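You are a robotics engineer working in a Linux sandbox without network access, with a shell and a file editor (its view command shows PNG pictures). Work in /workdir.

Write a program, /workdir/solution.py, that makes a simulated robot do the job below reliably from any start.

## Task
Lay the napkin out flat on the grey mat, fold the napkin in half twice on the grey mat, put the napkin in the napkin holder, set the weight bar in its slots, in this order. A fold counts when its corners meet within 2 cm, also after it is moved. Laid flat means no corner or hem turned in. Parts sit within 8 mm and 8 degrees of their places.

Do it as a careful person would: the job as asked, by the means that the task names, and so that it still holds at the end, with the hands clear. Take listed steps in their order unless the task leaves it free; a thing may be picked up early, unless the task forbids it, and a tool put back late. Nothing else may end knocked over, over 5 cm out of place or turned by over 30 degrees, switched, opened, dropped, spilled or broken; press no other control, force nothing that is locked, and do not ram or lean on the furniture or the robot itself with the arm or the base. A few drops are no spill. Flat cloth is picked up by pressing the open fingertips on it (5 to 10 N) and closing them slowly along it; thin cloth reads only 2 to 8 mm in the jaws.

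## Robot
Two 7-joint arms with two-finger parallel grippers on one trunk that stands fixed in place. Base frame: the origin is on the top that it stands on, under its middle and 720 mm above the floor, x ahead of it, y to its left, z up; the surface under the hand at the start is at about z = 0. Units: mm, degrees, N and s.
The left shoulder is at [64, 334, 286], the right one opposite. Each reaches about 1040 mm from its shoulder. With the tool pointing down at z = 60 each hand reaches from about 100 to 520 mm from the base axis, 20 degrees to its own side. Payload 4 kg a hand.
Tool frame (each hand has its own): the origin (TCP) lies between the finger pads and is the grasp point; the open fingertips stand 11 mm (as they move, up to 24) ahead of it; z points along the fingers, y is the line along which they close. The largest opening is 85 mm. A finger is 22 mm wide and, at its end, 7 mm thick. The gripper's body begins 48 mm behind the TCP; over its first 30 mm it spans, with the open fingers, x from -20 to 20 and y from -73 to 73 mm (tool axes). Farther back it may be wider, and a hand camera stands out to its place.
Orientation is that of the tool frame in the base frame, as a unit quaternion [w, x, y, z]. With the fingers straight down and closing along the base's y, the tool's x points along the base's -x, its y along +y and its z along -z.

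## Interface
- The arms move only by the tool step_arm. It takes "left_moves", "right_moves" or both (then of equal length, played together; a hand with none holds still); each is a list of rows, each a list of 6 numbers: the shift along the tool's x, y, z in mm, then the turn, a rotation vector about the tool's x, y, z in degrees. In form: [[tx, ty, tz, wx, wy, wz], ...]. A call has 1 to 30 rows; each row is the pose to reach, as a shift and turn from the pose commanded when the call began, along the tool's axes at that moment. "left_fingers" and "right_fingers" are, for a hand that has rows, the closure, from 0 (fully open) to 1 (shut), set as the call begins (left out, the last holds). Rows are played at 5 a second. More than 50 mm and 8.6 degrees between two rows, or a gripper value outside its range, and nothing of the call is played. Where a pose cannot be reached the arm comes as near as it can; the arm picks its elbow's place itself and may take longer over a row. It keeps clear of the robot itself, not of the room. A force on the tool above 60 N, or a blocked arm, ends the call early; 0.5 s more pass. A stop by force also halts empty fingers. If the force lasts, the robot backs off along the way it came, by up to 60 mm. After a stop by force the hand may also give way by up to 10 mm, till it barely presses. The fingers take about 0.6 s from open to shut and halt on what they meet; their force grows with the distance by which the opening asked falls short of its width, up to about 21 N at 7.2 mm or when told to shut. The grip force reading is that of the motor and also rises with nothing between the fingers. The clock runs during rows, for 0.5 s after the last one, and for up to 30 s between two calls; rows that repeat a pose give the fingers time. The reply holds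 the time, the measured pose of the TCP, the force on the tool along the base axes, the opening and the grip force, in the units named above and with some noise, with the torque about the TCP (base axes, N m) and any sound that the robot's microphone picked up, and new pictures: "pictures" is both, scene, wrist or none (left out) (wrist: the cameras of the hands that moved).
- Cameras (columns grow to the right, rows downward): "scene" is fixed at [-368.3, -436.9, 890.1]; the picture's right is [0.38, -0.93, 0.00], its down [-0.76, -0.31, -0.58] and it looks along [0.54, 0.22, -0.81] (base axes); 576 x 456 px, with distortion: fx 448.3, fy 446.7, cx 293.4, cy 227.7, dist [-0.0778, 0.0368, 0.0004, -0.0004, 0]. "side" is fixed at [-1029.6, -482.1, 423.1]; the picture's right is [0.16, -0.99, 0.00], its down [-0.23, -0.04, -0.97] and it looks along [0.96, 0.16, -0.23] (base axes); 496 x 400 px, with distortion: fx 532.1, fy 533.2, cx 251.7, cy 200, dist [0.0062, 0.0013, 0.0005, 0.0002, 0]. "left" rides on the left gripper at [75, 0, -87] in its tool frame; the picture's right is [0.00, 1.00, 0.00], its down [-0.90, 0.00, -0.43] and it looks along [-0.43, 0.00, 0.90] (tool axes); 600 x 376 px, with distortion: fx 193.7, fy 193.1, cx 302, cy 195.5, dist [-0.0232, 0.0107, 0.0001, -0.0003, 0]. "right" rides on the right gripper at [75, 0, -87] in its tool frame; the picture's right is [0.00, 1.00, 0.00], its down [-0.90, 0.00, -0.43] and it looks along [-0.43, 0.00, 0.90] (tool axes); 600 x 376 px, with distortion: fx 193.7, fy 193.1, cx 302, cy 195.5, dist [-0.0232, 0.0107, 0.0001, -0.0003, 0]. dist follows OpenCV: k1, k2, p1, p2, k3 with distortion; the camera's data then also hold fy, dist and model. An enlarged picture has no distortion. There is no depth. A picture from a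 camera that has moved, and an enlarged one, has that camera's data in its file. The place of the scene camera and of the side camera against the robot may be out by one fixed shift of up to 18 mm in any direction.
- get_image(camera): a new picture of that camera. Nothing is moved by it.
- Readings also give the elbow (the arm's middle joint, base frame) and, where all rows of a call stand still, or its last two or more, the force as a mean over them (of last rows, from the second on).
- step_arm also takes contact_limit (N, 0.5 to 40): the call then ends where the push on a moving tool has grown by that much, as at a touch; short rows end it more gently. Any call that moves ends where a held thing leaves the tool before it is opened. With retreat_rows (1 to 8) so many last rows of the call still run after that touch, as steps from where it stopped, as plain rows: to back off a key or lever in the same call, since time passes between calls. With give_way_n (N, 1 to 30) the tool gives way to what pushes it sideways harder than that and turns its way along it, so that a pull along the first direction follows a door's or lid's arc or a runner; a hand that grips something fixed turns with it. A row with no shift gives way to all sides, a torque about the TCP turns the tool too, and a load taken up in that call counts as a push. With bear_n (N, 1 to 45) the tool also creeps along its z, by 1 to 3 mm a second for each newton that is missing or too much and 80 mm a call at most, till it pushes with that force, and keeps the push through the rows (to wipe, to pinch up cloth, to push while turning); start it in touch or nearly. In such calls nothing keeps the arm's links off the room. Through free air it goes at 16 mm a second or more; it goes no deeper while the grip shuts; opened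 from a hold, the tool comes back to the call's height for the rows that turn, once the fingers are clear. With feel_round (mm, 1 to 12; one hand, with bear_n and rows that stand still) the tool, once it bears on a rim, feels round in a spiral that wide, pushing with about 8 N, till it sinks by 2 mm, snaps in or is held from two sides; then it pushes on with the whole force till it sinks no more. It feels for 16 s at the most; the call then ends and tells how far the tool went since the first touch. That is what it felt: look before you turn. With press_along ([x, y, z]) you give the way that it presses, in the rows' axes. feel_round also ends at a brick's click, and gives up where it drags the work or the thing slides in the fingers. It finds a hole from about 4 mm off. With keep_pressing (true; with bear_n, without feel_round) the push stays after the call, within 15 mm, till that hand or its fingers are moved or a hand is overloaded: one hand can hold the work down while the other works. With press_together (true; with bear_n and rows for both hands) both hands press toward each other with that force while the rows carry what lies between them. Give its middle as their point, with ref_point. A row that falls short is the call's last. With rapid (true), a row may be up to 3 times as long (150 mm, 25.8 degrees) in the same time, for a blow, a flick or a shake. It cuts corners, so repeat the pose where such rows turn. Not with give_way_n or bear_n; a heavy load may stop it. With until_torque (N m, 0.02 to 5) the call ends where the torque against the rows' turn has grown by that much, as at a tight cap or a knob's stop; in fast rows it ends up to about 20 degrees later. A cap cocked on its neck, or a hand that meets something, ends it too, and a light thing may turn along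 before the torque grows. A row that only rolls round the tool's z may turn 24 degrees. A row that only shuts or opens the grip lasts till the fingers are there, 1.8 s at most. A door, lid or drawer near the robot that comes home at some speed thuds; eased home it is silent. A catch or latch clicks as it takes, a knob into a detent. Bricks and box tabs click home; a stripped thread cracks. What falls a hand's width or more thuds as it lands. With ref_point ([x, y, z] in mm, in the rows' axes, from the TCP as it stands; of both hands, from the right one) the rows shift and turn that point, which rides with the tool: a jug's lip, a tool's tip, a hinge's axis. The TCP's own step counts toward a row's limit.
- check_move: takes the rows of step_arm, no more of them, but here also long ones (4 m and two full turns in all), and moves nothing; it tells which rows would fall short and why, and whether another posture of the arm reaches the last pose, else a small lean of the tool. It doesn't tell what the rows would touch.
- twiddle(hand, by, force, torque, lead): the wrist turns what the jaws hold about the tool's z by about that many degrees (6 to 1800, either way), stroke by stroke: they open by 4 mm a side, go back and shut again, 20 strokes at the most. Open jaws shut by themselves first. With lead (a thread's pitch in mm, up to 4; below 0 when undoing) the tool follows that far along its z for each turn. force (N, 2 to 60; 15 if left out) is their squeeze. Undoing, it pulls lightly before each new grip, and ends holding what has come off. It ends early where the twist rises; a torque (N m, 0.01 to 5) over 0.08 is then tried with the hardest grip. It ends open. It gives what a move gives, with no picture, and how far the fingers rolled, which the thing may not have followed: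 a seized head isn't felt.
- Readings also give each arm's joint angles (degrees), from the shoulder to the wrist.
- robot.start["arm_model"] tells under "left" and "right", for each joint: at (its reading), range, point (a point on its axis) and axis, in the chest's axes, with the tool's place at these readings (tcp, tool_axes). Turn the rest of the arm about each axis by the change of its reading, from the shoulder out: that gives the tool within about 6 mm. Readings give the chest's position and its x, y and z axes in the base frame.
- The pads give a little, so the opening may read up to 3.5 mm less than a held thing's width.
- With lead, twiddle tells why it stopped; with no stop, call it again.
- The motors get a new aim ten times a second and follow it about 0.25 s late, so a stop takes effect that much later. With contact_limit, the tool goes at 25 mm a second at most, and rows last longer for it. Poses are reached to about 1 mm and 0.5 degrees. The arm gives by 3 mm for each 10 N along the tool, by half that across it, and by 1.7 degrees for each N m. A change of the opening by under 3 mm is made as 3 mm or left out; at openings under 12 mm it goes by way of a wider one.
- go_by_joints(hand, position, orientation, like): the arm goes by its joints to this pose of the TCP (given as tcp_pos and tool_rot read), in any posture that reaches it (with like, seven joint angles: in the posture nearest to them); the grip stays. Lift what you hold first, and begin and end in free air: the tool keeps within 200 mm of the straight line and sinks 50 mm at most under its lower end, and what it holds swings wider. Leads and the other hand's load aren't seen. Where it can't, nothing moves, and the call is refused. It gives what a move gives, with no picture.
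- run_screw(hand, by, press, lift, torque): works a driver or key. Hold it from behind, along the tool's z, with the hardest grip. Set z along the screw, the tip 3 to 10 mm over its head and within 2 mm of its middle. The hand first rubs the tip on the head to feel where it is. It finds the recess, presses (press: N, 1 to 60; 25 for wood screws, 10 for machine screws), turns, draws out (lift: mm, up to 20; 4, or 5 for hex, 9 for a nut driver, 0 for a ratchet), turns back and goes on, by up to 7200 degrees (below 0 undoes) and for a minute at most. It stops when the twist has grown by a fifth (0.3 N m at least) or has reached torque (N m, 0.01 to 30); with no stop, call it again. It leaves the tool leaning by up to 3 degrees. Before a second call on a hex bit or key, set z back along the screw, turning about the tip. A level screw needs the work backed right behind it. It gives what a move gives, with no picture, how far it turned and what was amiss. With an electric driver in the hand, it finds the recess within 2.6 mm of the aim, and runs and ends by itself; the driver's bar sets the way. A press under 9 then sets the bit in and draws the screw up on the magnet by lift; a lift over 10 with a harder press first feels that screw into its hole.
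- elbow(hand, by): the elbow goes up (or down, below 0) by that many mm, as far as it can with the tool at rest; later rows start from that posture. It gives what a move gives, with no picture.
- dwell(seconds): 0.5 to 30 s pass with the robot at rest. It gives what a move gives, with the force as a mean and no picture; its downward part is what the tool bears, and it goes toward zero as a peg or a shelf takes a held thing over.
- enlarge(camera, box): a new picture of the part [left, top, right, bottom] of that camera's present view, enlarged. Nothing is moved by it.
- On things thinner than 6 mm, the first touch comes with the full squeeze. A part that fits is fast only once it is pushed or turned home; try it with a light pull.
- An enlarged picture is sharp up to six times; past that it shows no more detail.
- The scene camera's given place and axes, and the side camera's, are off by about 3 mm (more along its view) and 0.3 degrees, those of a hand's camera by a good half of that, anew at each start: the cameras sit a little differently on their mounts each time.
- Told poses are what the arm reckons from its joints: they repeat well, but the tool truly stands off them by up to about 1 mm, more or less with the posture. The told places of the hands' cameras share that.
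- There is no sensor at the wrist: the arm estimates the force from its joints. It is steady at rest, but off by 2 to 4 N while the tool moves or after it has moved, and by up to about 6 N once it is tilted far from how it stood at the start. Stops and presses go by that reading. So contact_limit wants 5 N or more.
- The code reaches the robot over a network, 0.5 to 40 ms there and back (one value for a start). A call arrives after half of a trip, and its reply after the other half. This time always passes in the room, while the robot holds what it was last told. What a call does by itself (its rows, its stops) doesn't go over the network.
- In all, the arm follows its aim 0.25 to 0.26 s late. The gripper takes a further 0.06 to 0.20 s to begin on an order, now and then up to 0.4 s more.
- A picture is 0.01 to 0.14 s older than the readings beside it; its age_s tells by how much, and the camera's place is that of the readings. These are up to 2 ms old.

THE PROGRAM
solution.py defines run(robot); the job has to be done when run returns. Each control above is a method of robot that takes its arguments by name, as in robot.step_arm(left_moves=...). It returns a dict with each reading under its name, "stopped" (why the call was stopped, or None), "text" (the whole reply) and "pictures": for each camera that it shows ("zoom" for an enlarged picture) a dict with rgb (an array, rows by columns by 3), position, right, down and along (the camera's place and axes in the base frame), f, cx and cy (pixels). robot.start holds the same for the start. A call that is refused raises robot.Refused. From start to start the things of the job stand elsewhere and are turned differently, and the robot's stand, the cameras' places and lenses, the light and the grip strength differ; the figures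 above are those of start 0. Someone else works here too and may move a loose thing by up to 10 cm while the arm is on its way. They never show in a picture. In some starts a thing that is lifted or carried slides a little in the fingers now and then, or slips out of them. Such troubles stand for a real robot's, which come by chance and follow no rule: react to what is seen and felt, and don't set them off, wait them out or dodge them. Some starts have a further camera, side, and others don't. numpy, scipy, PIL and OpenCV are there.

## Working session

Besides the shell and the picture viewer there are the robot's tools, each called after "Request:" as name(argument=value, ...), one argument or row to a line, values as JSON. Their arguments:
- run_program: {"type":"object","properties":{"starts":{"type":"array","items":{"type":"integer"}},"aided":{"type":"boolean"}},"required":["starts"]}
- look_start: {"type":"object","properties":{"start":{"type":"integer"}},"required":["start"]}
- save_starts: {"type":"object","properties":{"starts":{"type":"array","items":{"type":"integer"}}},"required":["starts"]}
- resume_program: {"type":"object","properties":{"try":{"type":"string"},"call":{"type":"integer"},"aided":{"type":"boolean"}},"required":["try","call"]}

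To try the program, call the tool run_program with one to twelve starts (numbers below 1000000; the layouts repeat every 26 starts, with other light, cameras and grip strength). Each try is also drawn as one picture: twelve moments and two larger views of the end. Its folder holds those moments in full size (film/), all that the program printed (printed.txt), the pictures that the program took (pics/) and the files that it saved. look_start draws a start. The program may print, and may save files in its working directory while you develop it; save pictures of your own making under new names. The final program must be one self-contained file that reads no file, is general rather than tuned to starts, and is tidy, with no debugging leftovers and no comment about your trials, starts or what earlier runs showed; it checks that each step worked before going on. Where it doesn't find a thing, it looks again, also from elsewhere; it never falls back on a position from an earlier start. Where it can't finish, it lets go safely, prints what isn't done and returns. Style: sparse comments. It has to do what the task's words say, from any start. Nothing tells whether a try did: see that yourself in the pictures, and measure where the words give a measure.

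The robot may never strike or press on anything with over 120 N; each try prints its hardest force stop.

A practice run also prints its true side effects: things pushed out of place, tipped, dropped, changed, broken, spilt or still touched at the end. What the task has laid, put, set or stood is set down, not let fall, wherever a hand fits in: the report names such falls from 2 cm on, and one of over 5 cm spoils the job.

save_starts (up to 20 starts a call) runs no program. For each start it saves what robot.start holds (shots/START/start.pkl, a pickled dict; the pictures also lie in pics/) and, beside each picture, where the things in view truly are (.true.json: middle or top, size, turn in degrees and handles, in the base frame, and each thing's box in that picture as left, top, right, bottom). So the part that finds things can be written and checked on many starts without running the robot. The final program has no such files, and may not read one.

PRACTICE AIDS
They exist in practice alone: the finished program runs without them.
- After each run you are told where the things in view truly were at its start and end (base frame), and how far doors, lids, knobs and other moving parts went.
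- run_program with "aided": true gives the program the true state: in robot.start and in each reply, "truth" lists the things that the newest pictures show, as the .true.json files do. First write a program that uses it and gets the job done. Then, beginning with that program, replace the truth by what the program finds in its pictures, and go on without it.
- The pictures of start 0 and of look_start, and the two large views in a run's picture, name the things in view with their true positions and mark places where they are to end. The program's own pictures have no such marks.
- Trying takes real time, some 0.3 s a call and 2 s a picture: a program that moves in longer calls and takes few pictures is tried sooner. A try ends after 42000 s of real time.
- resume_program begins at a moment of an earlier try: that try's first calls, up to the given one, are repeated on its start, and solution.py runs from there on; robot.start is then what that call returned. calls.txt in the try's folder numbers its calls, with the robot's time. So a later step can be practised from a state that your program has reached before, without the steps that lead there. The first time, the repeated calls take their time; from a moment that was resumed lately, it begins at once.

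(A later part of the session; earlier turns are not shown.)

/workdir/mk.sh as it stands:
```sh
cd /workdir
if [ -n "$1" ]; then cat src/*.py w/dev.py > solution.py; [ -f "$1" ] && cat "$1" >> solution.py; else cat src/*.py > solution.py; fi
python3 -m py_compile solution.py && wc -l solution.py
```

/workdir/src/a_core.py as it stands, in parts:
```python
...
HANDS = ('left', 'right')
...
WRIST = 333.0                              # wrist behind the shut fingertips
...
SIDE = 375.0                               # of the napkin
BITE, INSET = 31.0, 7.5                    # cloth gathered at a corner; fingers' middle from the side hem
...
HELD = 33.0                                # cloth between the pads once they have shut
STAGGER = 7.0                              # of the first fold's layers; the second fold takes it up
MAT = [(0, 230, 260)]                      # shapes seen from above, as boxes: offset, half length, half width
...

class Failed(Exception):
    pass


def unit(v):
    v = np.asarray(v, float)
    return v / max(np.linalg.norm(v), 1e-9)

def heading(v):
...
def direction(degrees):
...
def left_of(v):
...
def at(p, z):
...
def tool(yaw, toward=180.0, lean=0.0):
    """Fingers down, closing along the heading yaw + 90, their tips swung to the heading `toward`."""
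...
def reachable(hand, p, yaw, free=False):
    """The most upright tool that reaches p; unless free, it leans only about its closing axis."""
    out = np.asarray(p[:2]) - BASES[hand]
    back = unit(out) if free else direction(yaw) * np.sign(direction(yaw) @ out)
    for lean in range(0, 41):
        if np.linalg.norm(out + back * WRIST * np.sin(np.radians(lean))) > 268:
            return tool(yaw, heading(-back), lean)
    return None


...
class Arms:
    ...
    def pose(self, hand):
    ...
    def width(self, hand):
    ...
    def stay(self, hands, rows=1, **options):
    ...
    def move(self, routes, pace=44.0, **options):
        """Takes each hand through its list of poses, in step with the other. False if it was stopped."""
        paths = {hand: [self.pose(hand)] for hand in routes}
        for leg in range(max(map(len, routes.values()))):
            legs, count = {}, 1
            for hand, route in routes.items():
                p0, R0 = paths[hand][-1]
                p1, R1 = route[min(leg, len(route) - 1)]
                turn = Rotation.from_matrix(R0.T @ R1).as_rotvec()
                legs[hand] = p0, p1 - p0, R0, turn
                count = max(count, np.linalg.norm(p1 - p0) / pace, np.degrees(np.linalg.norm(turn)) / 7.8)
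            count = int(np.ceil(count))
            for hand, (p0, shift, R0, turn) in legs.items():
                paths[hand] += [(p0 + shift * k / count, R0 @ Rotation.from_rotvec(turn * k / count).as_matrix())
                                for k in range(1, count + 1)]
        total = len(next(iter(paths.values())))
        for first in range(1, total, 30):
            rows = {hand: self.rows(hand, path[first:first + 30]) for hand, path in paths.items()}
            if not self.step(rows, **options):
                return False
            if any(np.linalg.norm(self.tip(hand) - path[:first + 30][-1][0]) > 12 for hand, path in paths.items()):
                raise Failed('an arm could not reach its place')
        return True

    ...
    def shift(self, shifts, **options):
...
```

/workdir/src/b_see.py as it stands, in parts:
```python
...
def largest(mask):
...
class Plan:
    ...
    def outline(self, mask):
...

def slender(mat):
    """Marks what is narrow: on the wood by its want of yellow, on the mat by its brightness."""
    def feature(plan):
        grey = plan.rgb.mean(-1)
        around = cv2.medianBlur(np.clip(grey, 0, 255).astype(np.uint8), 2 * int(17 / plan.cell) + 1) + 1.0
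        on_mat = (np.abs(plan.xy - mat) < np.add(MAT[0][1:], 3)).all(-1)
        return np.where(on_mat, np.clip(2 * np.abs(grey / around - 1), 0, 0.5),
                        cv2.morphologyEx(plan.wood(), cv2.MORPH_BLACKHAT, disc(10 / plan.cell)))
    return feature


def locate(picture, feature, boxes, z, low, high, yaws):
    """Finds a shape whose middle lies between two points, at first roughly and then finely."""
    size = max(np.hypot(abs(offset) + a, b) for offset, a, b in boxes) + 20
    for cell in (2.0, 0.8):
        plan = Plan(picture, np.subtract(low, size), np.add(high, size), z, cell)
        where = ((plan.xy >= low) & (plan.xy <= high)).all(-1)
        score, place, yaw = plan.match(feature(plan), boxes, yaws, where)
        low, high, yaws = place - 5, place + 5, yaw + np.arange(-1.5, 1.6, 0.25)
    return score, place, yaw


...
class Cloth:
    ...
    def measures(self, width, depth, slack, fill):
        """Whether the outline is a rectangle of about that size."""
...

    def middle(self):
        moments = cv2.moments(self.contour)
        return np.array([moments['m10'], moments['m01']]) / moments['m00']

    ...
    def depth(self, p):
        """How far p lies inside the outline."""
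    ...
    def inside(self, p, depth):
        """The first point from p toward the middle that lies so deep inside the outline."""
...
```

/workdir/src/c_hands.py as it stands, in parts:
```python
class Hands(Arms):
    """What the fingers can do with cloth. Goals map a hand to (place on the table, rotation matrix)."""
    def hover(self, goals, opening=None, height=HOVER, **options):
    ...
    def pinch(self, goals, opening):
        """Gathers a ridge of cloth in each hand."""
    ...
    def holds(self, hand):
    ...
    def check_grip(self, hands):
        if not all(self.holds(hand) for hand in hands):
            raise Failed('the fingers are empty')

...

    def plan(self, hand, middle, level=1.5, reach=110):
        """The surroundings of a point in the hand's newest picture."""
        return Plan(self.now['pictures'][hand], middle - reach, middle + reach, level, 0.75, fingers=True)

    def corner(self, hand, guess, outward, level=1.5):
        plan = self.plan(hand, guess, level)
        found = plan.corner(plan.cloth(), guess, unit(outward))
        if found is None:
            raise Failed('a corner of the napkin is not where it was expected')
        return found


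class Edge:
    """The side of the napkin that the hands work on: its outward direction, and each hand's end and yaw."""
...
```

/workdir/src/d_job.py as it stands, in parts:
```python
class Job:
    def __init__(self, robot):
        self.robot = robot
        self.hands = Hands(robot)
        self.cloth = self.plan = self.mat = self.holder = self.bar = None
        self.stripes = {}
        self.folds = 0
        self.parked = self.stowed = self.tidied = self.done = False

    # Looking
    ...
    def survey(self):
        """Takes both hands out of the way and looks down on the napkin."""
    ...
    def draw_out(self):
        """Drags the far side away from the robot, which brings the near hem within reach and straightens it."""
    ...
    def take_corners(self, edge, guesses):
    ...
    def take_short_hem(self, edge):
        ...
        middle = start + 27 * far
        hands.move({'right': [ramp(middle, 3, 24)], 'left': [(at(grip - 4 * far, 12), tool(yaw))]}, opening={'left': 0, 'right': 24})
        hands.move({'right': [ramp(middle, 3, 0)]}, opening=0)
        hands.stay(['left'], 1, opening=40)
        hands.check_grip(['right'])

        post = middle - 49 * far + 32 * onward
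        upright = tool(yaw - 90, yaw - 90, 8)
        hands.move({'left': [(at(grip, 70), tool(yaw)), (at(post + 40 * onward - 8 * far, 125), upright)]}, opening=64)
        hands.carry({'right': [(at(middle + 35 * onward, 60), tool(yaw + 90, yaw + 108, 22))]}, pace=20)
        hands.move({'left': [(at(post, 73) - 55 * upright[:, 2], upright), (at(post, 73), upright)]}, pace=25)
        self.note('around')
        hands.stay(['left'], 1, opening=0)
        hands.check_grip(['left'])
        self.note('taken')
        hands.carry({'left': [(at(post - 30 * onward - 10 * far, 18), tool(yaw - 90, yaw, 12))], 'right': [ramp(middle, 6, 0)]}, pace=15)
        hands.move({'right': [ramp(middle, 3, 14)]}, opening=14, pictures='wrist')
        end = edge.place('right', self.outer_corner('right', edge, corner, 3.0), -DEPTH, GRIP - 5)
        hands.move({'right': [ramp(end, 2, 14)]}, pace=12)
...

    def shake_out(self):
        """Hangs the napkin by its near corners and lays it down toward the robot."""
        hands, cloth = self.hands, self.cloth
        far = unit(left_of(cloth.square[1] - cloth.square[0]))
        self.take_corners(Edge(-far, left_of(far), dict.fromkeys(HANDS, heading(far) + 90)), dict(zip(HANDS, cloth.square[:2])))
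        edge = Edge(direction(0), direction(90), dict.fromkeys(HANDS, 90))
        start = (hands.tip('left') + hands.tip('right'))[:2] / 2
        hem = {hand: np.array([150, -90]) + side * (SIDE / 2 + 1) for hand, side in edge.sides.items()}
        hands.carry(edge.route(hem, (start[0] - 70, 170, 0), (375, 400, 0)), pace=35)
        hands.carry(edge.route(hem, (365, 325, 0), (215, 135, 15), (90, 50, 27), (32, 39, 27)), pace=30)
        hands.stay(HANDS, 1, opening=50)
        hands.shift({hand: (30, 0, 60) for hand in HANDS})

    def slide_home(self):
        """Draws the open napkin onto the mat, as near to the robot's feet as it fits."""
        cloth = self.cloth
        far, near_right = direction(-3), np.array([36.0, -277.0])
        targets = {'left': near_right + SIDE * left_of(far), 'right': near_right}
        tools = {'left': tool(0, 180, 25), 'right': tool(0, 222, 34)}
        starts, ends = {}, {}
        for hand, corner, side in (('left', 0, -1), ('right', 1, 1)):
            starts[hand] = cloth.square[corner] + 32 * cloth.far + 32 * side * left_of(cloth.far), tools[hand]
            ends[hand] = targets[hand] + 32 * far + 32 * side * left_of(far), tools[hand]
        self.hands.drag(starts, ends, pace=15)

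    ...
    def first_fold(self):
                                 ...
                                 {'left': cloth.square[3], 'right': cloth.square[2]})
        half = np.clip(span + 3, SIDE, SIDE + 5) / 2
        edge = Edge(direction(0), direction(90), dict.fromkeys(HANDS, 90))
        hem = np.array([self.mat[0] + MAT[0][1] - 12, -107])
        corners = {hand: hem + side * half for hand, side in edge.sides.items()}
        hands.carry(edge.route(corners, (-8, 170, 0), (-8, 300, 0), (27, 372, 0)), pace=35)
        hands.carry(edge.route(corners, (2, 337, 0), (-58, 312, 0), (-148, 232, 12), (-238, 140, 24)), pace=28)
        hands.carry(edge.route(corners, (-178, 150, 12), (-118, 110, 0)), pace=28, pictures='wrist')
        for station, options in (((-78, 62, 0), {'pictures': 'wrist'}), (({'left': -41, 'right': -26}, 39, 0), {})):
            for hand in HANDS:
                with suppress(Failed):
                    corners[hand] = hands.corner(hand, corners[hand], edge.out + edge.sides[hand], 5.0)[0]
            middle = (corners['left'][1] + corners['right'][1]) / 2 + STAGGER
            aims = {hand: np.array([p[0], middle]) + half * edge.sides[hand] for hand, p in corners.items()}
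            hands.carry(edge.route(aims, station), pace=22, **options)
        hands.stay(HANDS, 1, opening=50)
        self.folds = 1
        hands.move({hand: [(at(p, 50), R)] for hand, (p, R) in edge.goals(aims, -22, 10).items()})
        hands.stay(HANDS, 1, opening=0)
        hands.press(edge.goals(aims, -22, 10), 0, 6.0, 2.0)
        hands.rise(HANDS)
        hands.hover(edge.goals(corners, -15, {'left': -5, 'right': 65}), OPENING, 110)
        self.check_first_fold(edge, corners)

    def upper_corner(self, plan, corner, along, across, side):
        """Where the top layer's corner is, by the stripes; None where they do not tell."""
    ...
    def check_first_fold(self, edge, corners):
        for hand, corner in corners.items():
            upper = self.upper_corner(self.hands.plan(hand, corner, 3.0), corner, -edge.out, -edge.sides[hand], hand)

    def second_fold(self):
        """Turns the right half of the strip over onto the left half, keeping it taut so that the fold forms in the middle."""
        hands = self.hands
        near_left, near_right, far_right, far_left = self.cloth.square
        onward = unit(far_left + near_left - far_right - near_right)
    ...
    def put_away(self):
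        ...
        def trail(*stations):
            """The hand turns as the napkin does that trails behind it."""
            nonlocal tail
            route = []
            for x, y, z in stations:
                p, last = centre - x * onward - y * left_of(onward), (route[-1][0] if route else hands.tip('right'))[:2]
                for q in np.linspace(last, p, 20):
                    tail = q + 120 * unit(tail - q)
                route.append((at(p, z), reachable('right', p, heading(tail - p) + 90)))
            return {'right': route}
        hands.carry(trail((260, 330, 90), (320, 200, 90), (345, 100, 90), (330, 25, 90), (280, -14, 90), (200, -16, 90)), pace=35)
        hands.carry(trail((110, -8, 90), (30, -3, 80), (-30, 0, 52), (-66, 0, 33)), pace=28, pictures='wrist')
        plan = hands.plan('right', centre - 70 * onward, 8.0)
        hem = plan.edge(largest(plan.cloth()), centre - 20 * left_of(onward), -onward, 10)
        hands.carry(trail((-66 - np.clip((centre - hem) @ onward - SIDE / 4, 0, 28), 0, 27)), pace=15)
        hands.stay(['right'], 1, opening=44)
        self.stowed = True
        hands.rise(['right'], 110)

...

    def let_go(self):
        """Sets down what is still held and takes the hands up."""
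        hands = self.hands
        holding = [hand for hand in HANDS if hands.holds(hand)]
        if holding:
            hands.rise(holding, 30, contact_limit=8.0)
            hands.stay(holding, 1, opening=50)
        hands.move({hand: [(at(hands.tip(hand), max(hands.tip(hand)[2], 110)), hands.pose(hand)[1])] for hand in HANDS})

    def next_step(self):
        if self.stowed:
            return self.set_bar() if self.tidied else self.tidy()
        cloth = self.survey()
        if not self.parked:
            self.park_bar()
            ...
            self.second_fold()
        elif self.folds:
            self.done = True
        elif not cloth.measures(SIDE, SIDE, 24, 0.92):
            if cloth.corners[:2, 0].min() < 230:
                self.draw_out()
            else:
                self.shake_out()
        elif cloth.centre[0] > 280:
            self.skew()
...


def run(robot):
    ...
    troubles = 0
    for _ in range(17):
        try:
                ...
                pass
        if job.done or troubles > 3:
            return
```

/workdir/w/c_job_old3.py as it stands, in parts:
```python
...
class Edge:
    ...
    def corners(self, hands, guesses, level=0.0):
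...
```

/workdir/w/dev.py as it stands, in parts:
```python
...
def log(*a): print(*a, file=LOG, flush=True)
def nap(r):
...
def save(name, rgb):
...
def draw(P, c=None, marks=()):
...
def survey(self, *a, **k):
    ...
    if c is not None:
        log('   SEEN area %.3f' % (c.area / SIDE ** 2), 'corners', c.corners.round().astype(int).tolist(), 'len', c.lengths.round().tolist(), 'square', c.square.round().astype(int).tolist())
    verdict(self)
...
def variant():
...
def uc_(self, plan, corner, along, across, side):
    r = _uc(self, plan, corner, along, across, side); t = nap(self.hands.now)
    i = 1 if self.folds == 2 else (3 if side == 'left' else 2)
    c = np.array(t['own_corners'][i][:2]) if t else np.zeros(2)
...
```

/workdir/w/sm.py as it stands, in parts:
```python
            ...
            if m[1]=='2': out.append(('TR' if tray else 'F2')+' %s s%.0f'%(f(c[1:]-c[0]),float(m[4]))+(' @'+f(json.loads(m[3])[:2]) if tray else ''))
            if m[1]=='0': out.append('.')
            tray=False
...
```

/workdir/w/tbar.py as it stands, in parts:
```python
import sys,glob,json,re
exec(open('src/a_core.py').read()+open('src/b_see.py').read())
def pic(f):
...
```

```bash
cd /workdir; python3 - <<'E'
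p='src/a_core.py'; s=open(p).read()
s=s.replace("STAGGER = 7.0 ","STAGGER = 6.0 ").replace("[-1][0]) > 12 for","[-1][0]) > 18 for")
open(p,'w').write(s)

p='src/b_see.py'; s=open(p).read()
a=s.index("def slender("); b=s.index("def locate(")
s=s[:a]+'''def slender(mat):
    """Marks what is narrow: on the wood by its want of yellow, on the mat by its brightness."""
    def feature(plan):
        def share(values):
            return values / (cv2.medianBlur(np.clip(values, 0, 255).astype(np.uint8), 2 * int(17 / plan.cell) + 1) + 4.0)
        on_mat = (np.abs(plan.xy - mat) < np.add(MAT[0][1:], 3)).all(-1)
        on_table = (plan.xy[..., 0] < 725) & (plan.xy[..., 1] > mat[1] - 595)
        grey, yellow = share(plan.rgb.mean(-1) + 4), share(cv2.GaussianBlur(plan.rgb[..., 1] - plan.rgb[..., 2], (0, 0), 0.7) + 4)
        return np.clip(np.where(on_mat, 2 * np.abs(grey - 1), 1 - yellow), 0, 0.5) * on_table
    return feature


'''+s[b:]
s=s.replace('''    def middle(self):''','''    def flat(self):
        """Whether it lies open, with no corner or hem turned in."""
        sides = np.linalg.norm(np.roll(self.square, -1, 0) - self.square, axis=1)
        return (self.measures(SIDE, SIDE, 24, 0.935) and sides.min() > SIDE - 20
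                and all(self.depth(p) > -7 for p in self.square))

    def ends(self, far):
        """The left and the right end of the far or the near side, at least a hand's width apart."""
        left, right = self.corners[[3, 2] if far else [0, 1]]
        if left[1] - right[1] < 150:
            out = self.outline[:, 0] * (1 if far else -1)
            tip = self.outline[np.argmax(out)]
            other = self.outline[np.argmax(out + 10 * np.minimum(np.abs(self.outline[:, 1] - tip[1]), 180))]
            right, left = sorted((tip, other), key=lambda p: p[1])
        return {'left': left, 'right': right}

    def middle(self):''')
open(p,'w').write(s)

p='src/c_hands.py'; s=open(p).read()
s=s.replace('''    def plan(self, hand''','''    def stretch(self, span):
        """Takes the hands apart, to a span or till the cloth between them is taut. Gives the span reached."""
        def apart(by, **options):
            return self.shift({'left': (0, by / 2, 0), 'right': (0, -by / 2, 0)}, **options)
        slack = span - (self.tip('left') - self.tip('right'))[1]
        if slack > 3 and not apart(slack, pace=2.5, contact_limit=8.0):
            apart(-9)
            span = (self.tip('left') - self.tip('right'))[1]
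        self.check_grip(HANDS)
        return span

    def plan(self, hand''')
open(p,'w').write(s)

p='src/d_job.py'; s=open(p).read()
a=s.index("    def shake_out("); b=s.index("    def slide_home(")
s=s[:a]+'''    def pinch_side(self, far):
        """Takes the uppermost layer at both ends of a side, whatever its shape. Gives the hands' yaws."""
        hands, yaws = self.hands, {'left': 270, 'right': 90}
        places = {hand: self.cloth.inside(p, 24) for hand, p in self.cloth.ends(far).items()}
        goals = {hand: (p, reachable(hand, p, yaws[hand])) for hand, p in places.items()}
        hands.move({'left': [((450, 120, 200), tool(180))]})
        hands.hover(goals, 34)
        hands.pinch(goals, 34)
        return yaws

    def shake_out(self):
        """Hangs the napkin by one side and lays it down again. What hung lowest are true corners, to be taken next."""
        hands, cloth, far = self.hands, self.cloth, self.from_far
        yaws, span = dict.fromkeys(HANDS, 90), SIDE + 2 - 2 * INSET
        self.from_far = not far
        if not far and cloth.lengths[0] > 250 and abs(cloth.far[1]) < 0.4:
            out = -unit(left_of(cloth.square[1] - cloth.square[0]))
            with suppress(Unclear):
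                self.take_corners(Edge(out, -left_of(out), dict.fromkeys(HANDS, heading(-out) + 90)), dict(zip(HANDS, cloth.square[:2])))
        if not hands.holds('left'):
            yaws = self.pinch_side(far)
        edge = Edge(direction(0), direction(90), yaws)

        def route(span, *stations):
            hem = {hand: np.array([0, -45 if far else -90]) + side * (span / 2 + INSET) for hand, side in edge.sides.items()}
            return edge.route(hem, *stations)
        start = (hands.tip('left')[0] + hands.tip('right')[0]) / 2
        held = np.clip(np.linalg.norm(hands.tip('left') - hands.tip('right')), 120, span)
        hands.carry(route(held, (max(start - 40, 330), 190, 0), (320, 400, 0)) if far else
                    route(held, (start + 80, 170, 0), (525, 400, 0)), pace=35)
        span = hands.stretch(span)
        hands.carry(route(span, (330, 325, 0), (470, 135, -10), (585, 55, -18), (645, 39, -18)) if far else
                    route(span, (515, 325, 0), (365, 135, 15), (240, 50, 27), (182, 39, 27)), pace=30)
        hands.stay(HANDS, 1, opening=50)
        hands.shift({hand: (-30 if far else 30, 0, 60) for hand in HANDS})

    def lay_flat(self):
        ends = self.cloth.ends(self.from_far)
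        if any(reachable(hand, p, 90) is None or p[0] < 230 for hand, p in ends.items()) and not self.drawn:
            self.drawn = True
            self.draw_out()
        else:
            self.drawn = False
            self.shake_out()

'''+s[b:]
s=s.replace('''        self.parked = self.stowed = self.tidied = self.done = False''','''        self.parked = self.stowed = self.tidied = self.done = False
        self.from_far = self.drawn = False''')
s=s.replace('''        hands.move({'left': [(at(post, 73) - 55 * upright[:, 2], upright), (at(post, 73), upright)]}, pace=25)''','''        hands.move({'left': [(at(post - 18 * far, 125), upright), (at(post, 73), upright)]}, pace=25)''')
s=s.replace("(at(post + 40 * onward - 8 * far, 125), upright)","(at(post + 40 * onward - 18 * far, 125), upright)")
s=s.replace("{'left': -41, 'right': -26}","{'left': -41, 'right': -27}")
s=s.replace('''        hands, cloth = self.hands, self.cloth
        for hand, corner, inward in''','''        hands, cloth = self.hands, self.cloth
        self.from_far = True
        for hand, corner, inward in''')
s=s.replace('''        self.folds = 1
        hands.move({hand: [(at(p, 50), R)]''','''        hands.move({hand: [(at(p, 50), R)]''')
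s=s.replace('''        self.check_first_fold(edge, corners)
''','''        self.check_first_fold(edge, corners)
        self.folds = 1
''')
s=s.replace('''corner, -edge.out, -edge.sides[hand], hand)
''','''corner, -edge.out, -edge.sides[hand], hand)
            if upper is not None:
                ahead, aside = upper - corner
                if np.hypot(ahead, aside) > 18 or aside < -8 or (hand == 'right' and ahead < 2):
                    raise Failed('the corners of the first fold do not meet')
''')
s=s.replace("(330, 25, 90), (280, -14, 90), (200, -16, 90)), pace=35)","(330, 18, 90), (280, -24, 90), (200, -26, 90)), pace=35, pictures='wrist')\n        self.note('trail')").replace("(110, -8, 90), (30, -3, 80), (-30, 0, 52)","(110, -17, 90), (30, -6, 80), (-30, -1, 52)")
s=s.replace("tail = q + 120 * unit","tail = q + 110 * unit")
s=s.replace('''        holding = [hand for hand in HANDS if hands.holds(hand)]
        if holding:''','''        holding = [hand for hand in HANDS if hands.holds(hand)]
        if len(holding) == 1 and self.folds == 0 and hands.tip(holding[0])[2] > 90 and hands.width(holding[0]) < 10:
            self.spread(holding[0])
        if holding:''')
s=s.replace('''    def let_go(self):''','''    def spread(self, hand):
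        """Lays out at length what hangs from one hand."""
        hands = self.hands
        other, side = ('right', 1) if hand == 'left' else ('left', -1)
        hands.move({other: [((450, -90 - 300 * side, 300), hands.pose(other)[1])]})
        R = hands.pose(hand)[1]
        hands.move({hand: [((340, -60 + 60 * side, max(hands.tip(hand)[2], 140)), R), ((470, -40 + 90 * side, 130), R), ((620, -30 + 140 * side, 45), R)]}, pace=30)
        self.from_far = True

    def let_go(self):''')
s=s.replace('''        elif self.folds:
            self.done = True
        elif not cloth.measures(SIDE, SIDE, 24, 0.92):
            if cloth.corners[:2, 0].min() < 230:
                self.draw_out()
            else:
                self.shake_out()
''','''        elif not cloth.flat():
            self.folds = 0
            self.lay_flat()
''')
s=s.replace("raise Failed('a corner of the napkin is not where it was expected')","raise Unclear('a corner of the napkin is not where it was expected')")
s=s.replace("for _ in range(17):","for _ in range(30):").replace("troubles > 3","troubles > 5")
open(p,'w').write(s)

p='src/c_hands.py'; s=open(p).read()
s=s.replace("raise Failed('a corner of the napkin is not where it was expected')","raise Unclear('a corner of the napkin is not where it was expected')")
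open(p,'w').write(s)
p='src/a_core.py'; s=open(p).read()
s=s.replace('''class Failed(Exception):
    pass
''','''class Failed(Exception):
    """A step did not work."""


class Unclear(Failed):
    """A picture does not show what was looked for."""
''')
s=s.replace('''    for lean in range(0, 41):
        if np.linalg.norm(out + back * WRIST * np.sin(np.radians(lean))) > 268:
            return tool(yaw, heading(-back), lean)
    return None''','''    leans = [lean for lean in range(41) if np.linalg.norm(out + back * WRIST * np.sin(np.radians(lean))) > 268]
    return tool(yaw, heading(-back), min(leans, default=40))''')
open(p,'w').write(s)
p='src/d_job.py'; s=open(p).read()
s=s.replace("if any(reachable(hand, p, 90) is None or p[0] < 230 for hand, p in ends.items()) and not self.drawn:","if min(p[0] for p in ends.values()) < (290 if self.from_far else 230) and not self.drawn:")
open(p,'w').write(s)
p='w/dev.py'; s=open(p).read()
s=s.replace("i = 1 if self.folds == 2 else","i = 1 if self.folds == 2 else")
s=s.replace("log('   SEEN area %.3f' % (c.area / SIDE ** 2),","log('   SEEN area %.3f' % (c.area / SIDE ** 2), 'flat' if c.flat() else 'no', 'dep %.1f' % min(c.depth(p) for p in c.square),")
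s+='''
_so = Job.shake_out
def so_(self):
    log('  X', 'far' if self.from_far else 'near'); _so(self)
Job.shake_out = so_
_do = Job.draw_out
def do_(self):
    log('  X draw'); _do(self)
Job.draw_out = do_
_note = Job.note
def note(self, tag):
    if tag != 'trail': return _note(self, tag)
    t = nap(self.hands.now); P = self.hands.plan('right', self.hands.tip('right')[:2] + [80, 0], 5.0, 130); m = largest(P.cloth())
    log('  X trail', t and str((np.array(t['centre'][:2]) - self.holder[0]).round().astype(int).tolist()).replace(' ', '')); save('trail', draw(P))
Job.note = note
'''
open(p,'w').write(s)
p='w/sm.py'; s=open(p).read()
s=s.replace("if m[1]=='0': out.append('.')","if m[1]=='0': out.append(re.search(r'open ([\\d.]+)',l)[1].lstrip('0'))")
open(p,'w').write(s)
E
cat > w/e12.py <<'E'

# mess generator, then count the steps till flat
def run(robot):
    job = Job(robot); kind = variant() % 4; h = job.hands; job.parked = True
    log('  X KIND', kind)
    armed = [True]
    def carry(routes, **o):
        f = sys._getframe(1).f_code.co_name
        z = list(routes.values())[0][-1][0][2]
        if armed[0] and ((kind == 0 and f == 'shake_out' and z < 60 and h.tip('left')[2] > 300) or (kind == 1 and f == 'first_fold' and z > 100 and z < 150)):
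            armed[0] = False; hand = HANDS[int(h.tip('left')[0] + h.now['time'] * 10) % 2]
            h.stay([hand], 1, opening=30); h.stay([hand], 1, opening=0); log('  X MESS')
            raise Failed('dropped')
        return Hands.carry(h, routes, **o)
    h.carry = carry
    for n in range(26):
        try:
            if armed[0] and kind >= 2 and job.folds == kind - 1:
                armed[0] = False; job.folds = 0; log('  X MESS')
            if not armed[0]:
                c = job.survey()
                if c.flat(): log('  X FLAT'); return
                job.lay_flat()
            else: job.next_step()
        except (Failed, robot.Refused) as e:
            try: job.let_go()
            except (Failed, robot.Refused) as e2: log('  X letgo failed', e2)
        if not armed[0]:
            armed.append(0)
            if len(armed) > 11: return
E
echo 0 > w/variant.txt; sh mk.sh w/e12.py
```

```text
1299 solution.py
```

Request:
run_program(
  starts=[0,1,2,3,4,6,9,10,11,12,14,18],
  aided=true,
)

```text
start 0: the program ran to its end; ended at 398 s after 177 calls; force stops 0; side effects: none; picture: runs/160_start0/film.png
truly, at the start (base frame, mm): napkin middle [184.0, -89.0, 10.0], its own corners [[99.0, 96.0, 8.0], [20.0, -163.0, 1.0], [156.0, -241.0, 4.0], [326.0, 29.0, 2.0]], 57% lying open; grey mat top [182.0, -180.0, 0.0], turned -90.0 degrees; napkin holder top [100.0, -580.0, 4.0], turned -90.0 degrees; weight bar middle [299.0, -519.0, 17.0], turned -112.0 degrees
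truly, at the end (base frame, mm): napkin middle [310.0, -84.0, 2.0], its own corners [[464.0, 121.0, 1.0], [495.0, -238.0, 19.0], [143.0, -282.0, 1.0], [154.0, 83.0, 11.0]], 94% lying open; grey mat top [182.0, -180.0, 0.0], turned -90.0 degrees; napkin holder top [100.0, -580.0, 4.0], turned -90.0 degrees; weight bar middle [299.0, -519.0, 17.0], turned -112.0 degrees; napkin holder middle [100.0, -580.0, 21.0], turned -90.0 degrees; plate rack leaflet middle [404.0, 120.0, -172.0], turned -90.0 degrees; fittings case leaflet middle [404.0, -480.0, -172.0], turned -90.0 degrees

start 1: the program ran to its end; ended at 602 s after 287 calls; force stops 0; side effects: none; picture: runs/160_start1/film.png
truly, at the start (base frame, mm): napkin middle [239.0, -159.0, 11.0], its own corners [[129.0, 10.0, 8.0], [87.0, -256.0, 1.0], [210.0, -273.0, 13.0], [341.0, -21.0, 1.0]], 53% lying open; grey mat top [182.0, -180.0, 0.0], turned -90.0 degrees; napkin holder top [100.0, -580.0, 4.0], turned -90.0 degrees; weight bar middle [267.0, -630.0, 17.0], turned 90.0 degrees; napkin holder middle [100.0, -580.0, 21.0], turned -90.0 degrees
truly, at the end (base frame, mm): napkin middle [521.0, -38.0, 2.0], its own corners [[652.0, -234.0, 1.0], [634.0, 137.0, 2.0], [370.0, 147.0, 1.0], [370.0, -211.0, 2.0]], 87% lying open; grey mat top [182.0, -180.0, 0.0], turned -90.0 degrees; napkin holder top [100.0, -580.0, 4.0], turned -90.0 degrees; weight bar middle [267.0, -630.0, 17.0], turned 90.0 degrees; plate rack leaflet middle [404.0, 120.0, -172.0], turned -90.0 degrees

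start 2: the program ran to its end; ended at 440 s after 185 calls; force stops 0; side effects: none; picture: runs/160_start2/film.png
truly, at the start (base frame, mm): napkin middle [209.0, -63.0, 10.0], its own corners [[65.0, 79.0, 1.0], [72.0, -196.0, 1.0], [211.0, -198.0, 12.0], [352.0, 112.0, 24.0]], 56% lying open; grey mat top [182.0, -180.0, 0.0], turned -90.0 degrees; napkin holder top [100.0, -580.0, 4.0], turned -90.0 degrees; weight bar middle [273.0, -563.0, 17.0], turned -83.0 degrees; napkin holder middle [100.0, -580.0, 21.0], turned -90.0 degrees
truly, at the end (base frame, mm): napkin middle [299.0, -110.0, 2.0], its own corners [[176.0, 85.0, 1.0], [460.0, 38.0, 18.0], [473.0, -297.0, 1.0], [167.0, -254.0, 1.0]], 89% lying open; grey mat top [182.0, -180.0, 0.0], turned -90.0 degrees; napkin holder top [100.0, -580.0, 4.0], turned -90.0 degrees; weight bar middle [273.0, -563.0, 17.0], turned -83.0 degrees; napkin holder middle [100.0, -580.0, 21.0], turned -90.0 degrees; plate rack leaflet middle [404.0, 120.0, -172.0], turned -90.0 degrees; fittings case leaflet middle [404.0, -480.0, -172.0], turned -90.0 degrees

start 3: the program ran to its end; ended at 466 s after 198 calls; force stops 0; side effects: none; picture: runs/160_start3/film.png
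truly, at the start (base frame, mm): napkin middle [221.0, -142.0, 11.0], its own corners [[81.0, -4.0, 1.0], [103.0, -277.0, 1.0], [221.0, -274.0, 2.0], [278.0, 8.0, 2.0]], 53% lying open; napkin holder top [100.0, -580.0, 4.0], turned -90.0 degrees; weight bar middle [293.0, -529.0, 17.0], turned -82.0 degrees
truly, at the end (base frame, mm): napkin middle [549.0, -59.0, 8.0], its own corners [[648.0, 181.0, 4.0], [432.0, -58.0, 17.0], [637.0, -262.0, 1.0], [510.0, -76.0, 1.0]], 44% lying open; grey mat top [182.0, -180.0, 0.0], turned -90.0 degrees; napkin holder top [100.0, -580.0, 4.0], turned -90.0 degrees; weight bar middle [293.0, -529.0, 17.0], turned -82.0 degrees; plate rack leaflet middle [404.0, 120.0, -172.0], turned -90.0 degrees

start 4: the program ran to its end; ended at 834 s after 378 calls; force stops 0; side effects: none; picture: runs/160_start4/film.png
truly, at the start (base frame, mm): napkin middle [215.0, -120.0, 10.0], its own corners [[74.0, 35.0, 1.0], [73.0, -244.0, 1.0], [212.0, -250.0, 13.0], [299.0, 17.0, 2.0]], 57% lying open; grey mat top [182.0, -180.0, 0.0], turned -90.0 degrees; napkin holder top [100.0, -580.0, 4.0], turned -90.0 degrees; weight bar middle [283.0, -641.0, 17.0], turned 79.0 degrees; napkin holder middle [100.0, -580.0, 21.0], turned -90.0 degrees
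truly, at the end (base frame, mm): napkin middle [530.0, -65.0, 2.0], its own corners [[353.0, 135.0, 1.0], [370.0, -232.0, 1.0], [644.0, -254.0, 7.0], [648.0, 111.0, 2.0]], 88% lying open; grey mat top [182.0, -180.0, 0.0], turned -90.0 degrees; napkin holder top [100.0, -580.0, 4.0], turned -90.0 degrees; weight bar middle [283.0, -641.0, 17.0], turned 79.0 degrees; plate rack leaflet middle [404.0, 120.0, -172.0], turned -90.0 degrees

start 6: the program ran to its end; ended at 452 s after 219 calls; force stops 0; side effects: none; picture: runs/160_start6/film.png
truly, at the start (base frame, mm): napkin middle [223.0, -140.0, 10.0], its own corners [[77.0, 4.0, 1.0], [87.0, -268.0, 1.0], [228.0, -286.0, 1.0], [293.0, 24.0, 1.0]], 55% lying open; grey mat top [182.0, -180.0, 0.0], turned -90.0 degrees; napkin holder top [100.0, -580.0, 4.0], turned -90.0 degrees; weight bar middle [298.0, -495.0, 17.0], turned -94.0 degrees
truly, at the end (base frame, mm): napkin middle [329.0, -97.0, 1.0], its own corners [[142.0, 102.0, 1.0], [138.0, -275.0, 1.0], [482.0, -285.0, 1.0], [478.0, 83.0, 1.0]], 96% lying open; grey mat top [182.0, -180.0, 0.0], turned -90.0 degrees; napkin holder top [100.0, -580.0, 4.0], turned -90.0 degrees; weight bar middle [298.0, -495.0, 17.0], turned -94.0 degrees; napkin holder middle [100.0, -580.0, 21.0], turned -90.0 degrees; plate rack leaflet middle [404.0, 120.0, -172.0], turned -90.0 degrees; fittings case leaflet middle [404.0, -480.0, -172.0], turned -90.0 degrees

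start 9: the program ran to its end; ended at 493 s after 211 calls; force stops 0; side effects: none; picture: runs/160_start9/film.png
truly, at the start (base frame, mm): napkin middle [263.0, -126.0, 12.0], its own corners [[169.0, 49.0, 1.0], [106.0, -214.0, 1.0], [229.0, -245.0, 19.0], [394.0, 11.0, 32.0]], 51% lying open; grey mat top [182.0, -180.0, 0.0], turned -90.0 degrees; napkin holder top [100.0, -580.0, 4.0], turned -90.0 degrees; weight bar middle [274.0, -534.0, 17.0], turned -89.0 degrees; napkin holder middle [100.0, -580.0, 21.0], turned -90.0 degrees
truly, at the end (base frame, mm): napkin middle [539.0, -37.0, 3.0], its own corners [[355.0, 155.0, 10.0], [663.0, 140.0, 15.0], [647.0, -217.0, 1.0], [362.0, -208.0, 1.0]], 85% lying open; grey mat top [182.0, -180.0, 0.0], turned -90.0 degrees; napkin holder top [100.0, -580.0, 4.0], turned -90.0 degrees; weight bar middle [274.0, -534.0, 17.0], turned -89.0 degrees; display turntable leaflet middle [604.0, -180.0, -172.0], turned -90.0 degrees; plate rack leaflet middle [404.0, 120.0, -172.0], turned -90.0 degrees

start 10: the program ran to its end; ended at 844 s after 384 calls; force stops 0; side effects: none; picture: runs/160_start10/film.png
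truly, at the start (base frame, mm): napkin middle [213.0, -107.0, 10.0], its own corners [[58.0, 20.0, 1.0], [100.0, -248.0, 1.0], [217.0, -226.0, 25.0], [264.0, 46.0, 2.0]], 54% lying open; grey mat top [182.0, -180.0, 0.0], turned -90.0 degrees; napkin holder top [100.0, -580.0, 4.0], turned -90.0 degrees; weight bar middle [275.0, -670.0, 17.0], turned 80.0 degrees; napkin holder middle [100.0, -580.0, 21.0], turned -90.0 degrees
truly, at the end (base frame, mm): napkin middle [328.0, -112.0, 2.0], its own corners [[150.0, 93.0, 1.0], [171.0, -268.0, 10.0], [475.0, -303.0, 1.0], [489.0, 65.0, 1.0]], 94% lying open; grey mat top [182.0, -180.0, 0.0], turned -90.0 degrees; napkin holder top [100.0, -580.0, 4.0], turned -90.0 degrees; weight bar middle [275.0, -670.0, 17.0], turned 80.0 degrees; napkin holder middle [100.0, -580.0, 21.0], turned -90.0 degrees; plate rack leaflet middle [404.0, 120.0, -172.0], turned -90.0 degrees; fittings case leaflet middle [404.0, -480.0, -172.0], turned -90.0 degrees

start 11: the program ran to its end; ended at 815 s after 375 calls; force stops 0; side effects: none; picture: runs/160_start11/film.png
truly, at the start (base frame, mm): napkin middle [199.0, -152.0, 10.0], its own corners [[139.0, 38.0, 1.0], [30.0, -213.0, 1.0], [144.0, -271.0, 18.0], [402.0, -52.0, 21.0]], 54% lying open; grey mat top [182.0, -180.0, 0.0], turned -90.0 degrees; napkin holder top [100.0, -580.0, 4.0], turned -90.0 degrees; weight bar middle [298.0, -572.0, 17.0], turned -77.0 degrees
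truly, at the end (base frame, mm): napkin middle [338.0, -98.0, 1.0], its own corners [[153.0, 98.0, 1.0], [148.0, -277.0, 1.0], [491.0, -283.0, 1.0], [492.0, 83.0, 1.0]], 96% lying open; grey mat top [182.0, -180.0, 0.0], turned -90.0 degrees; napkin holder top [100.0, -580.0, 4.0], turned -90.0 degrees; weight bar middle [298.0, -572.0, 17.0], turned -77.0 degrees; napkin holder middle [100.0, -580.0, 21.0], turned -90.0 degrees

start 12: the program ran to its end; ended at 301 s after 143 calls; force stops 0; side effects: none; picture: runs/160_start12/film.png
truly, at the start (base frame, mm): napkin middle [193.0, -150.0, 11.0], its own corners [[129.0, 37.0, 1.0], [25.0, -216.0, 1.0], [153.0, -303.0, 2.0], [294.0, -48.0, 3.0]], 53% lying open; grey mat top [182.0, -180.0, 0.0], turned -90.0 degrees; napkin holder top [100.0, -580.0, 4.0], turned -90.0 degrees; weight bar middle [278.0, -510.0, 17.0], turned 93.0 degrees; napkin holder middle [100.0, -580.0, 21.0], turned -90.0 degrees
truly, at the end (base frame, mm): napkin middle [330.0, -96.0, 1.0], its own corners [[138.0, 89.0, 1.0], [144.0, -286.0, 1.0], [516.0, -275.0, 1.0], [499.0, 101.0, 1.0]], 99% lying open; grey mat top [182.0, -180.0, 0.0], turned -90.0 degrees; napkin holder top [100.0, -580.0, 4.0], turned -90.0 degrees; weight bar middle [278.0, -510.0, 17.0], turned 93.0 degrees; napkin holder middle [100.0, -580.0, 21.0], turned -90.0 degrees

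start 14: the program ran to its end; ended at 497 s after 228 calls; force stops 0; side effects: none; picture: runs/160_start14/film.png
truly, at the start (base frame, mm): napkin middle [218.0, -121.0, 11.0], its own corners [[155.0, 64.0, 1.0], [55.0, -190.0, 1.0], [170.0, -231.0, 19.0], [315.0, -20.0, 4.0]], 52% lying open; grey mat top [182.0, -180.0, 0.0], turned -90.0 degrees; napkin holder top [100.0, -580.0, 4.0], turned -90.0 degrees; weight bar middle [280.0, -570.0, 17.0], turned -98.0 degrees; napkin holder middle [100.0, -580.0, 21.0], turned -90.0 degrees
truly, at the end (base frame, mm): napkin middle [321.0, -103.0, 2.0], its own corners [[479.0, -311.0, 1.0], [176.0, -260.0, 2.0], [154.0, 92.0, 5.0], [484.0, 40.0, 1.0]], 94% lying open; grey mat top [182.0, -180.0, 0.0], turned -90.0 degrees; napkin holder top [100.0, -580.0, 4.0], turned -90.0 degrees; weight bar middle [280.0, -570.0, 17.0], turned -98.0 degrees; napkin holder middle [100.0, -580.0, 21.0], turned -90.0 degrees; plate rack leaflet middle [404.0, 120.0, -172.0], turned -90.0 degrees; fittings case leaflet middle [404.0, -480.0, -172.0], turned -90.0 degrees

start 18: the program ran to its end; ended at 458 s after 219 calls; force stops 0; side effects: none; picture: runs/160_start18/film.png
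truly, at the start (base frame, mm): napkin middle [263.0, -122.0, 10.0], its own corners [[116.0, 21.0, 1.0], [142.0, -254.0, 1.0], [280.0, -261.0, 6.0], [336.0, 53.0, 28.0]], 55% lying open; grey mat top [182.0, -180.0, 0.0], turned -90.0 degrees; napkin holder top [100.0, -580.0, 4.0], turned -90.0 degrees; weight bar middle [272.0, -606.0, 17.0], turned -97.0 degrees
truly, at the end (base frame, mm): napkin middle [324.0, -113.0, 2.0], its own corners [[187.0, 85.0, 8.0], [173.0, -264.0, 14.0], [474.0, -297.0, 1.0], [473.0, 72.0, 1.0]], 86% lying open; grey mat top [182.0, -180.0, 0.0], turned -90.0 degrees; napkin holder top [100.0, -580.0, 4.0], turned -90.0 degrees; weight bar middle [272.0, -606.0, 17.0], turned -97.0 degrees; napkin holder middle [100.0, -580.0, 21.0], turned -90.0 degrees; plate rack leaflet middle [404.0, 120.0, -172.0], turned -90.0 degrees; fittings case leaflet middle [404.0, -480.0, -172.0], turned -90.0 degrees
```

```bash
cd /workdir; python3 w/sm.py 160 | sed 's/H \[[^F]*F2/F2/; s/ near/ n/g; s/ far/ f/g; s/ draw/ d/g; s/the fingers are empty/empty/g' | cut -c1-420; grep "SEEN" runs/160_start11/log.txt | cut -c1-150 | head -6; D=1 W=240 H=264 python3 w/mont.py w/m0.png 8 $(ls runs/160_start11/s*_survey.png | sed -n '1,8p') $(ls runs/160_start3/s*_survey.png | tail -8) $(ls runs/160_start1/s*_survey.png | tail -8)
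```

```text
0: KIND 0 .57 d .85 n MESS !dropped .31 f .8 n .99 f .95 n .97 f .95 n .94 f .95 n .94 f .89 n
1: KIND 3 .53 d .77 n 1.0 .98 .98 F1 R[9,8,-3] L[1,8,0] !an arm could not reach its place F1 R[7,6,-2] L[2,7,0] H [19,-21,19] [1,1,0] w2.2 2.2 MESS .26 f .59 n .77 f .8 n .96 f .85 n .89 f .92 n .87 f .85 n .88 f
2: KIND 0 .56 d .8 n MESS !dropped .28 f !empty .33 f .32 n .36 d !an arm could not reach its place .36 f .35 n !empty .36 f .37 n .86 f .85 n
3: KIND 0 .53 d .75 n MESS !dropped .27 f .57 n .85 f .9 n .89 f !empty .29 f !empty letgo failed an arm was stopped: stopped in row 6 (right hand): the arm was blocked; the commanded pose is now the measured one .27 n .43 f .39 n .46 f
4: KIND 3 .57 d .81 n 1.0 .98 .99 f .96 n 1.0 f .89 n .89 f .89 n .92 f .87 n .94 f .89 n .96 f .88 n .94 f .88 n .94 f .88 n .95 f .88 n .92 f .89 n .94 f .89 n .91 f
6: KIND 2 .55 d .79 n 1.0 .98 .98 MESS .52 f .93 n .95 f .87 n .96 f .89 n .95 f !empty .9 d .9 n .96 f .88 n
9: KIND 1 .51 d .76 n 1.0 .97 .98 MESS !dropped .28 f .23 n !an arm could not reach its place .21 f .29 n .42 d .68 f .94 n .9 f .85 n .88 f
10: KIND 3 .54 d .76 n 1.0 .98 .99 !the corners of the first fold do not .52 f .49 n .5 f .96 n .92 f .9 n .97 f .89 n .95 f .9 n .94 f .88 n .96 f .88 n .93 f .88 n .85 f .9 n .93 f .87 n .84 f .88 n
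11: KIND 1 .54 d .83 n 1.0 .98 .99 !empty .98 f .9 n .95 f .89 n .96 f !empty .89 d .9 n .96 f .88 n .93 f .9 n .96 f .88 n .95 f .87 n .86 f !empty .79 d .8 n .84 f .88 n .94 f .91 n
12: KIND 2 .53 d .79 n 1.0 .99 .99 f !empty .95 d .98 .99 .98 MESS .52 f .88 n .99 FLAT
14: KIND 1 .52 d .69 n 1.0 .96 .98 MESS !dropped .29 f .52 n .74 f .86 n .9 f .9 n .96 f .91 n .95 f .9 n
18: KIND 2 .55 d .78 n 1.0 .98 .98 MESS .52 f .93 n .95 f .88 n .89 f !empty .85 d .86 n .86 f .9 n .86 f .88 n
   SEEN area 0.531 no dep -7.7 corners [[144, 37], [36, -208], [178, -338], [404, -56]] len [267.0, 192.0, 362.0, 276.0] square [[145, 45], [36, -208]
   SEEN area 0.809 no dep -5.4 corners [[300, 73], [392, -278], [658, -216], [659, 151]] len [363.0, 273.0, 368.0, 367.0] square [[297, 75], [390, -28
   SEEN area 0.972 flat dep -6.3 corners [[158, 100], [150, -274], [515, -281], [518, 90]] len [374.0, 365.0, 371.0, 360.0] square [[152, 103], [149, 
   SEEN area 0.953 flat dep -6.0 corners [[167, 102], [158, -269], [520, -270], [530, 102]] len [371.0, 362.0, 372.0, 363.0] square [[164, 103], [154,
   SEEN area 0.956 flat dep -6.1 corners [[60, 94], [44, -274], [410, -281], [422, 91]] len [368.0, 366.0, 372.0, 362.0] square [[55, 97], [41, -279],
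   SEEN area 0.954 no dep -10.8 corners [[78, 96], [65, -275], [428, -275], [434, 86]] len [371.0, 363.0, 362.0, 356.0] square [[73, 98], [63, -281], 
```

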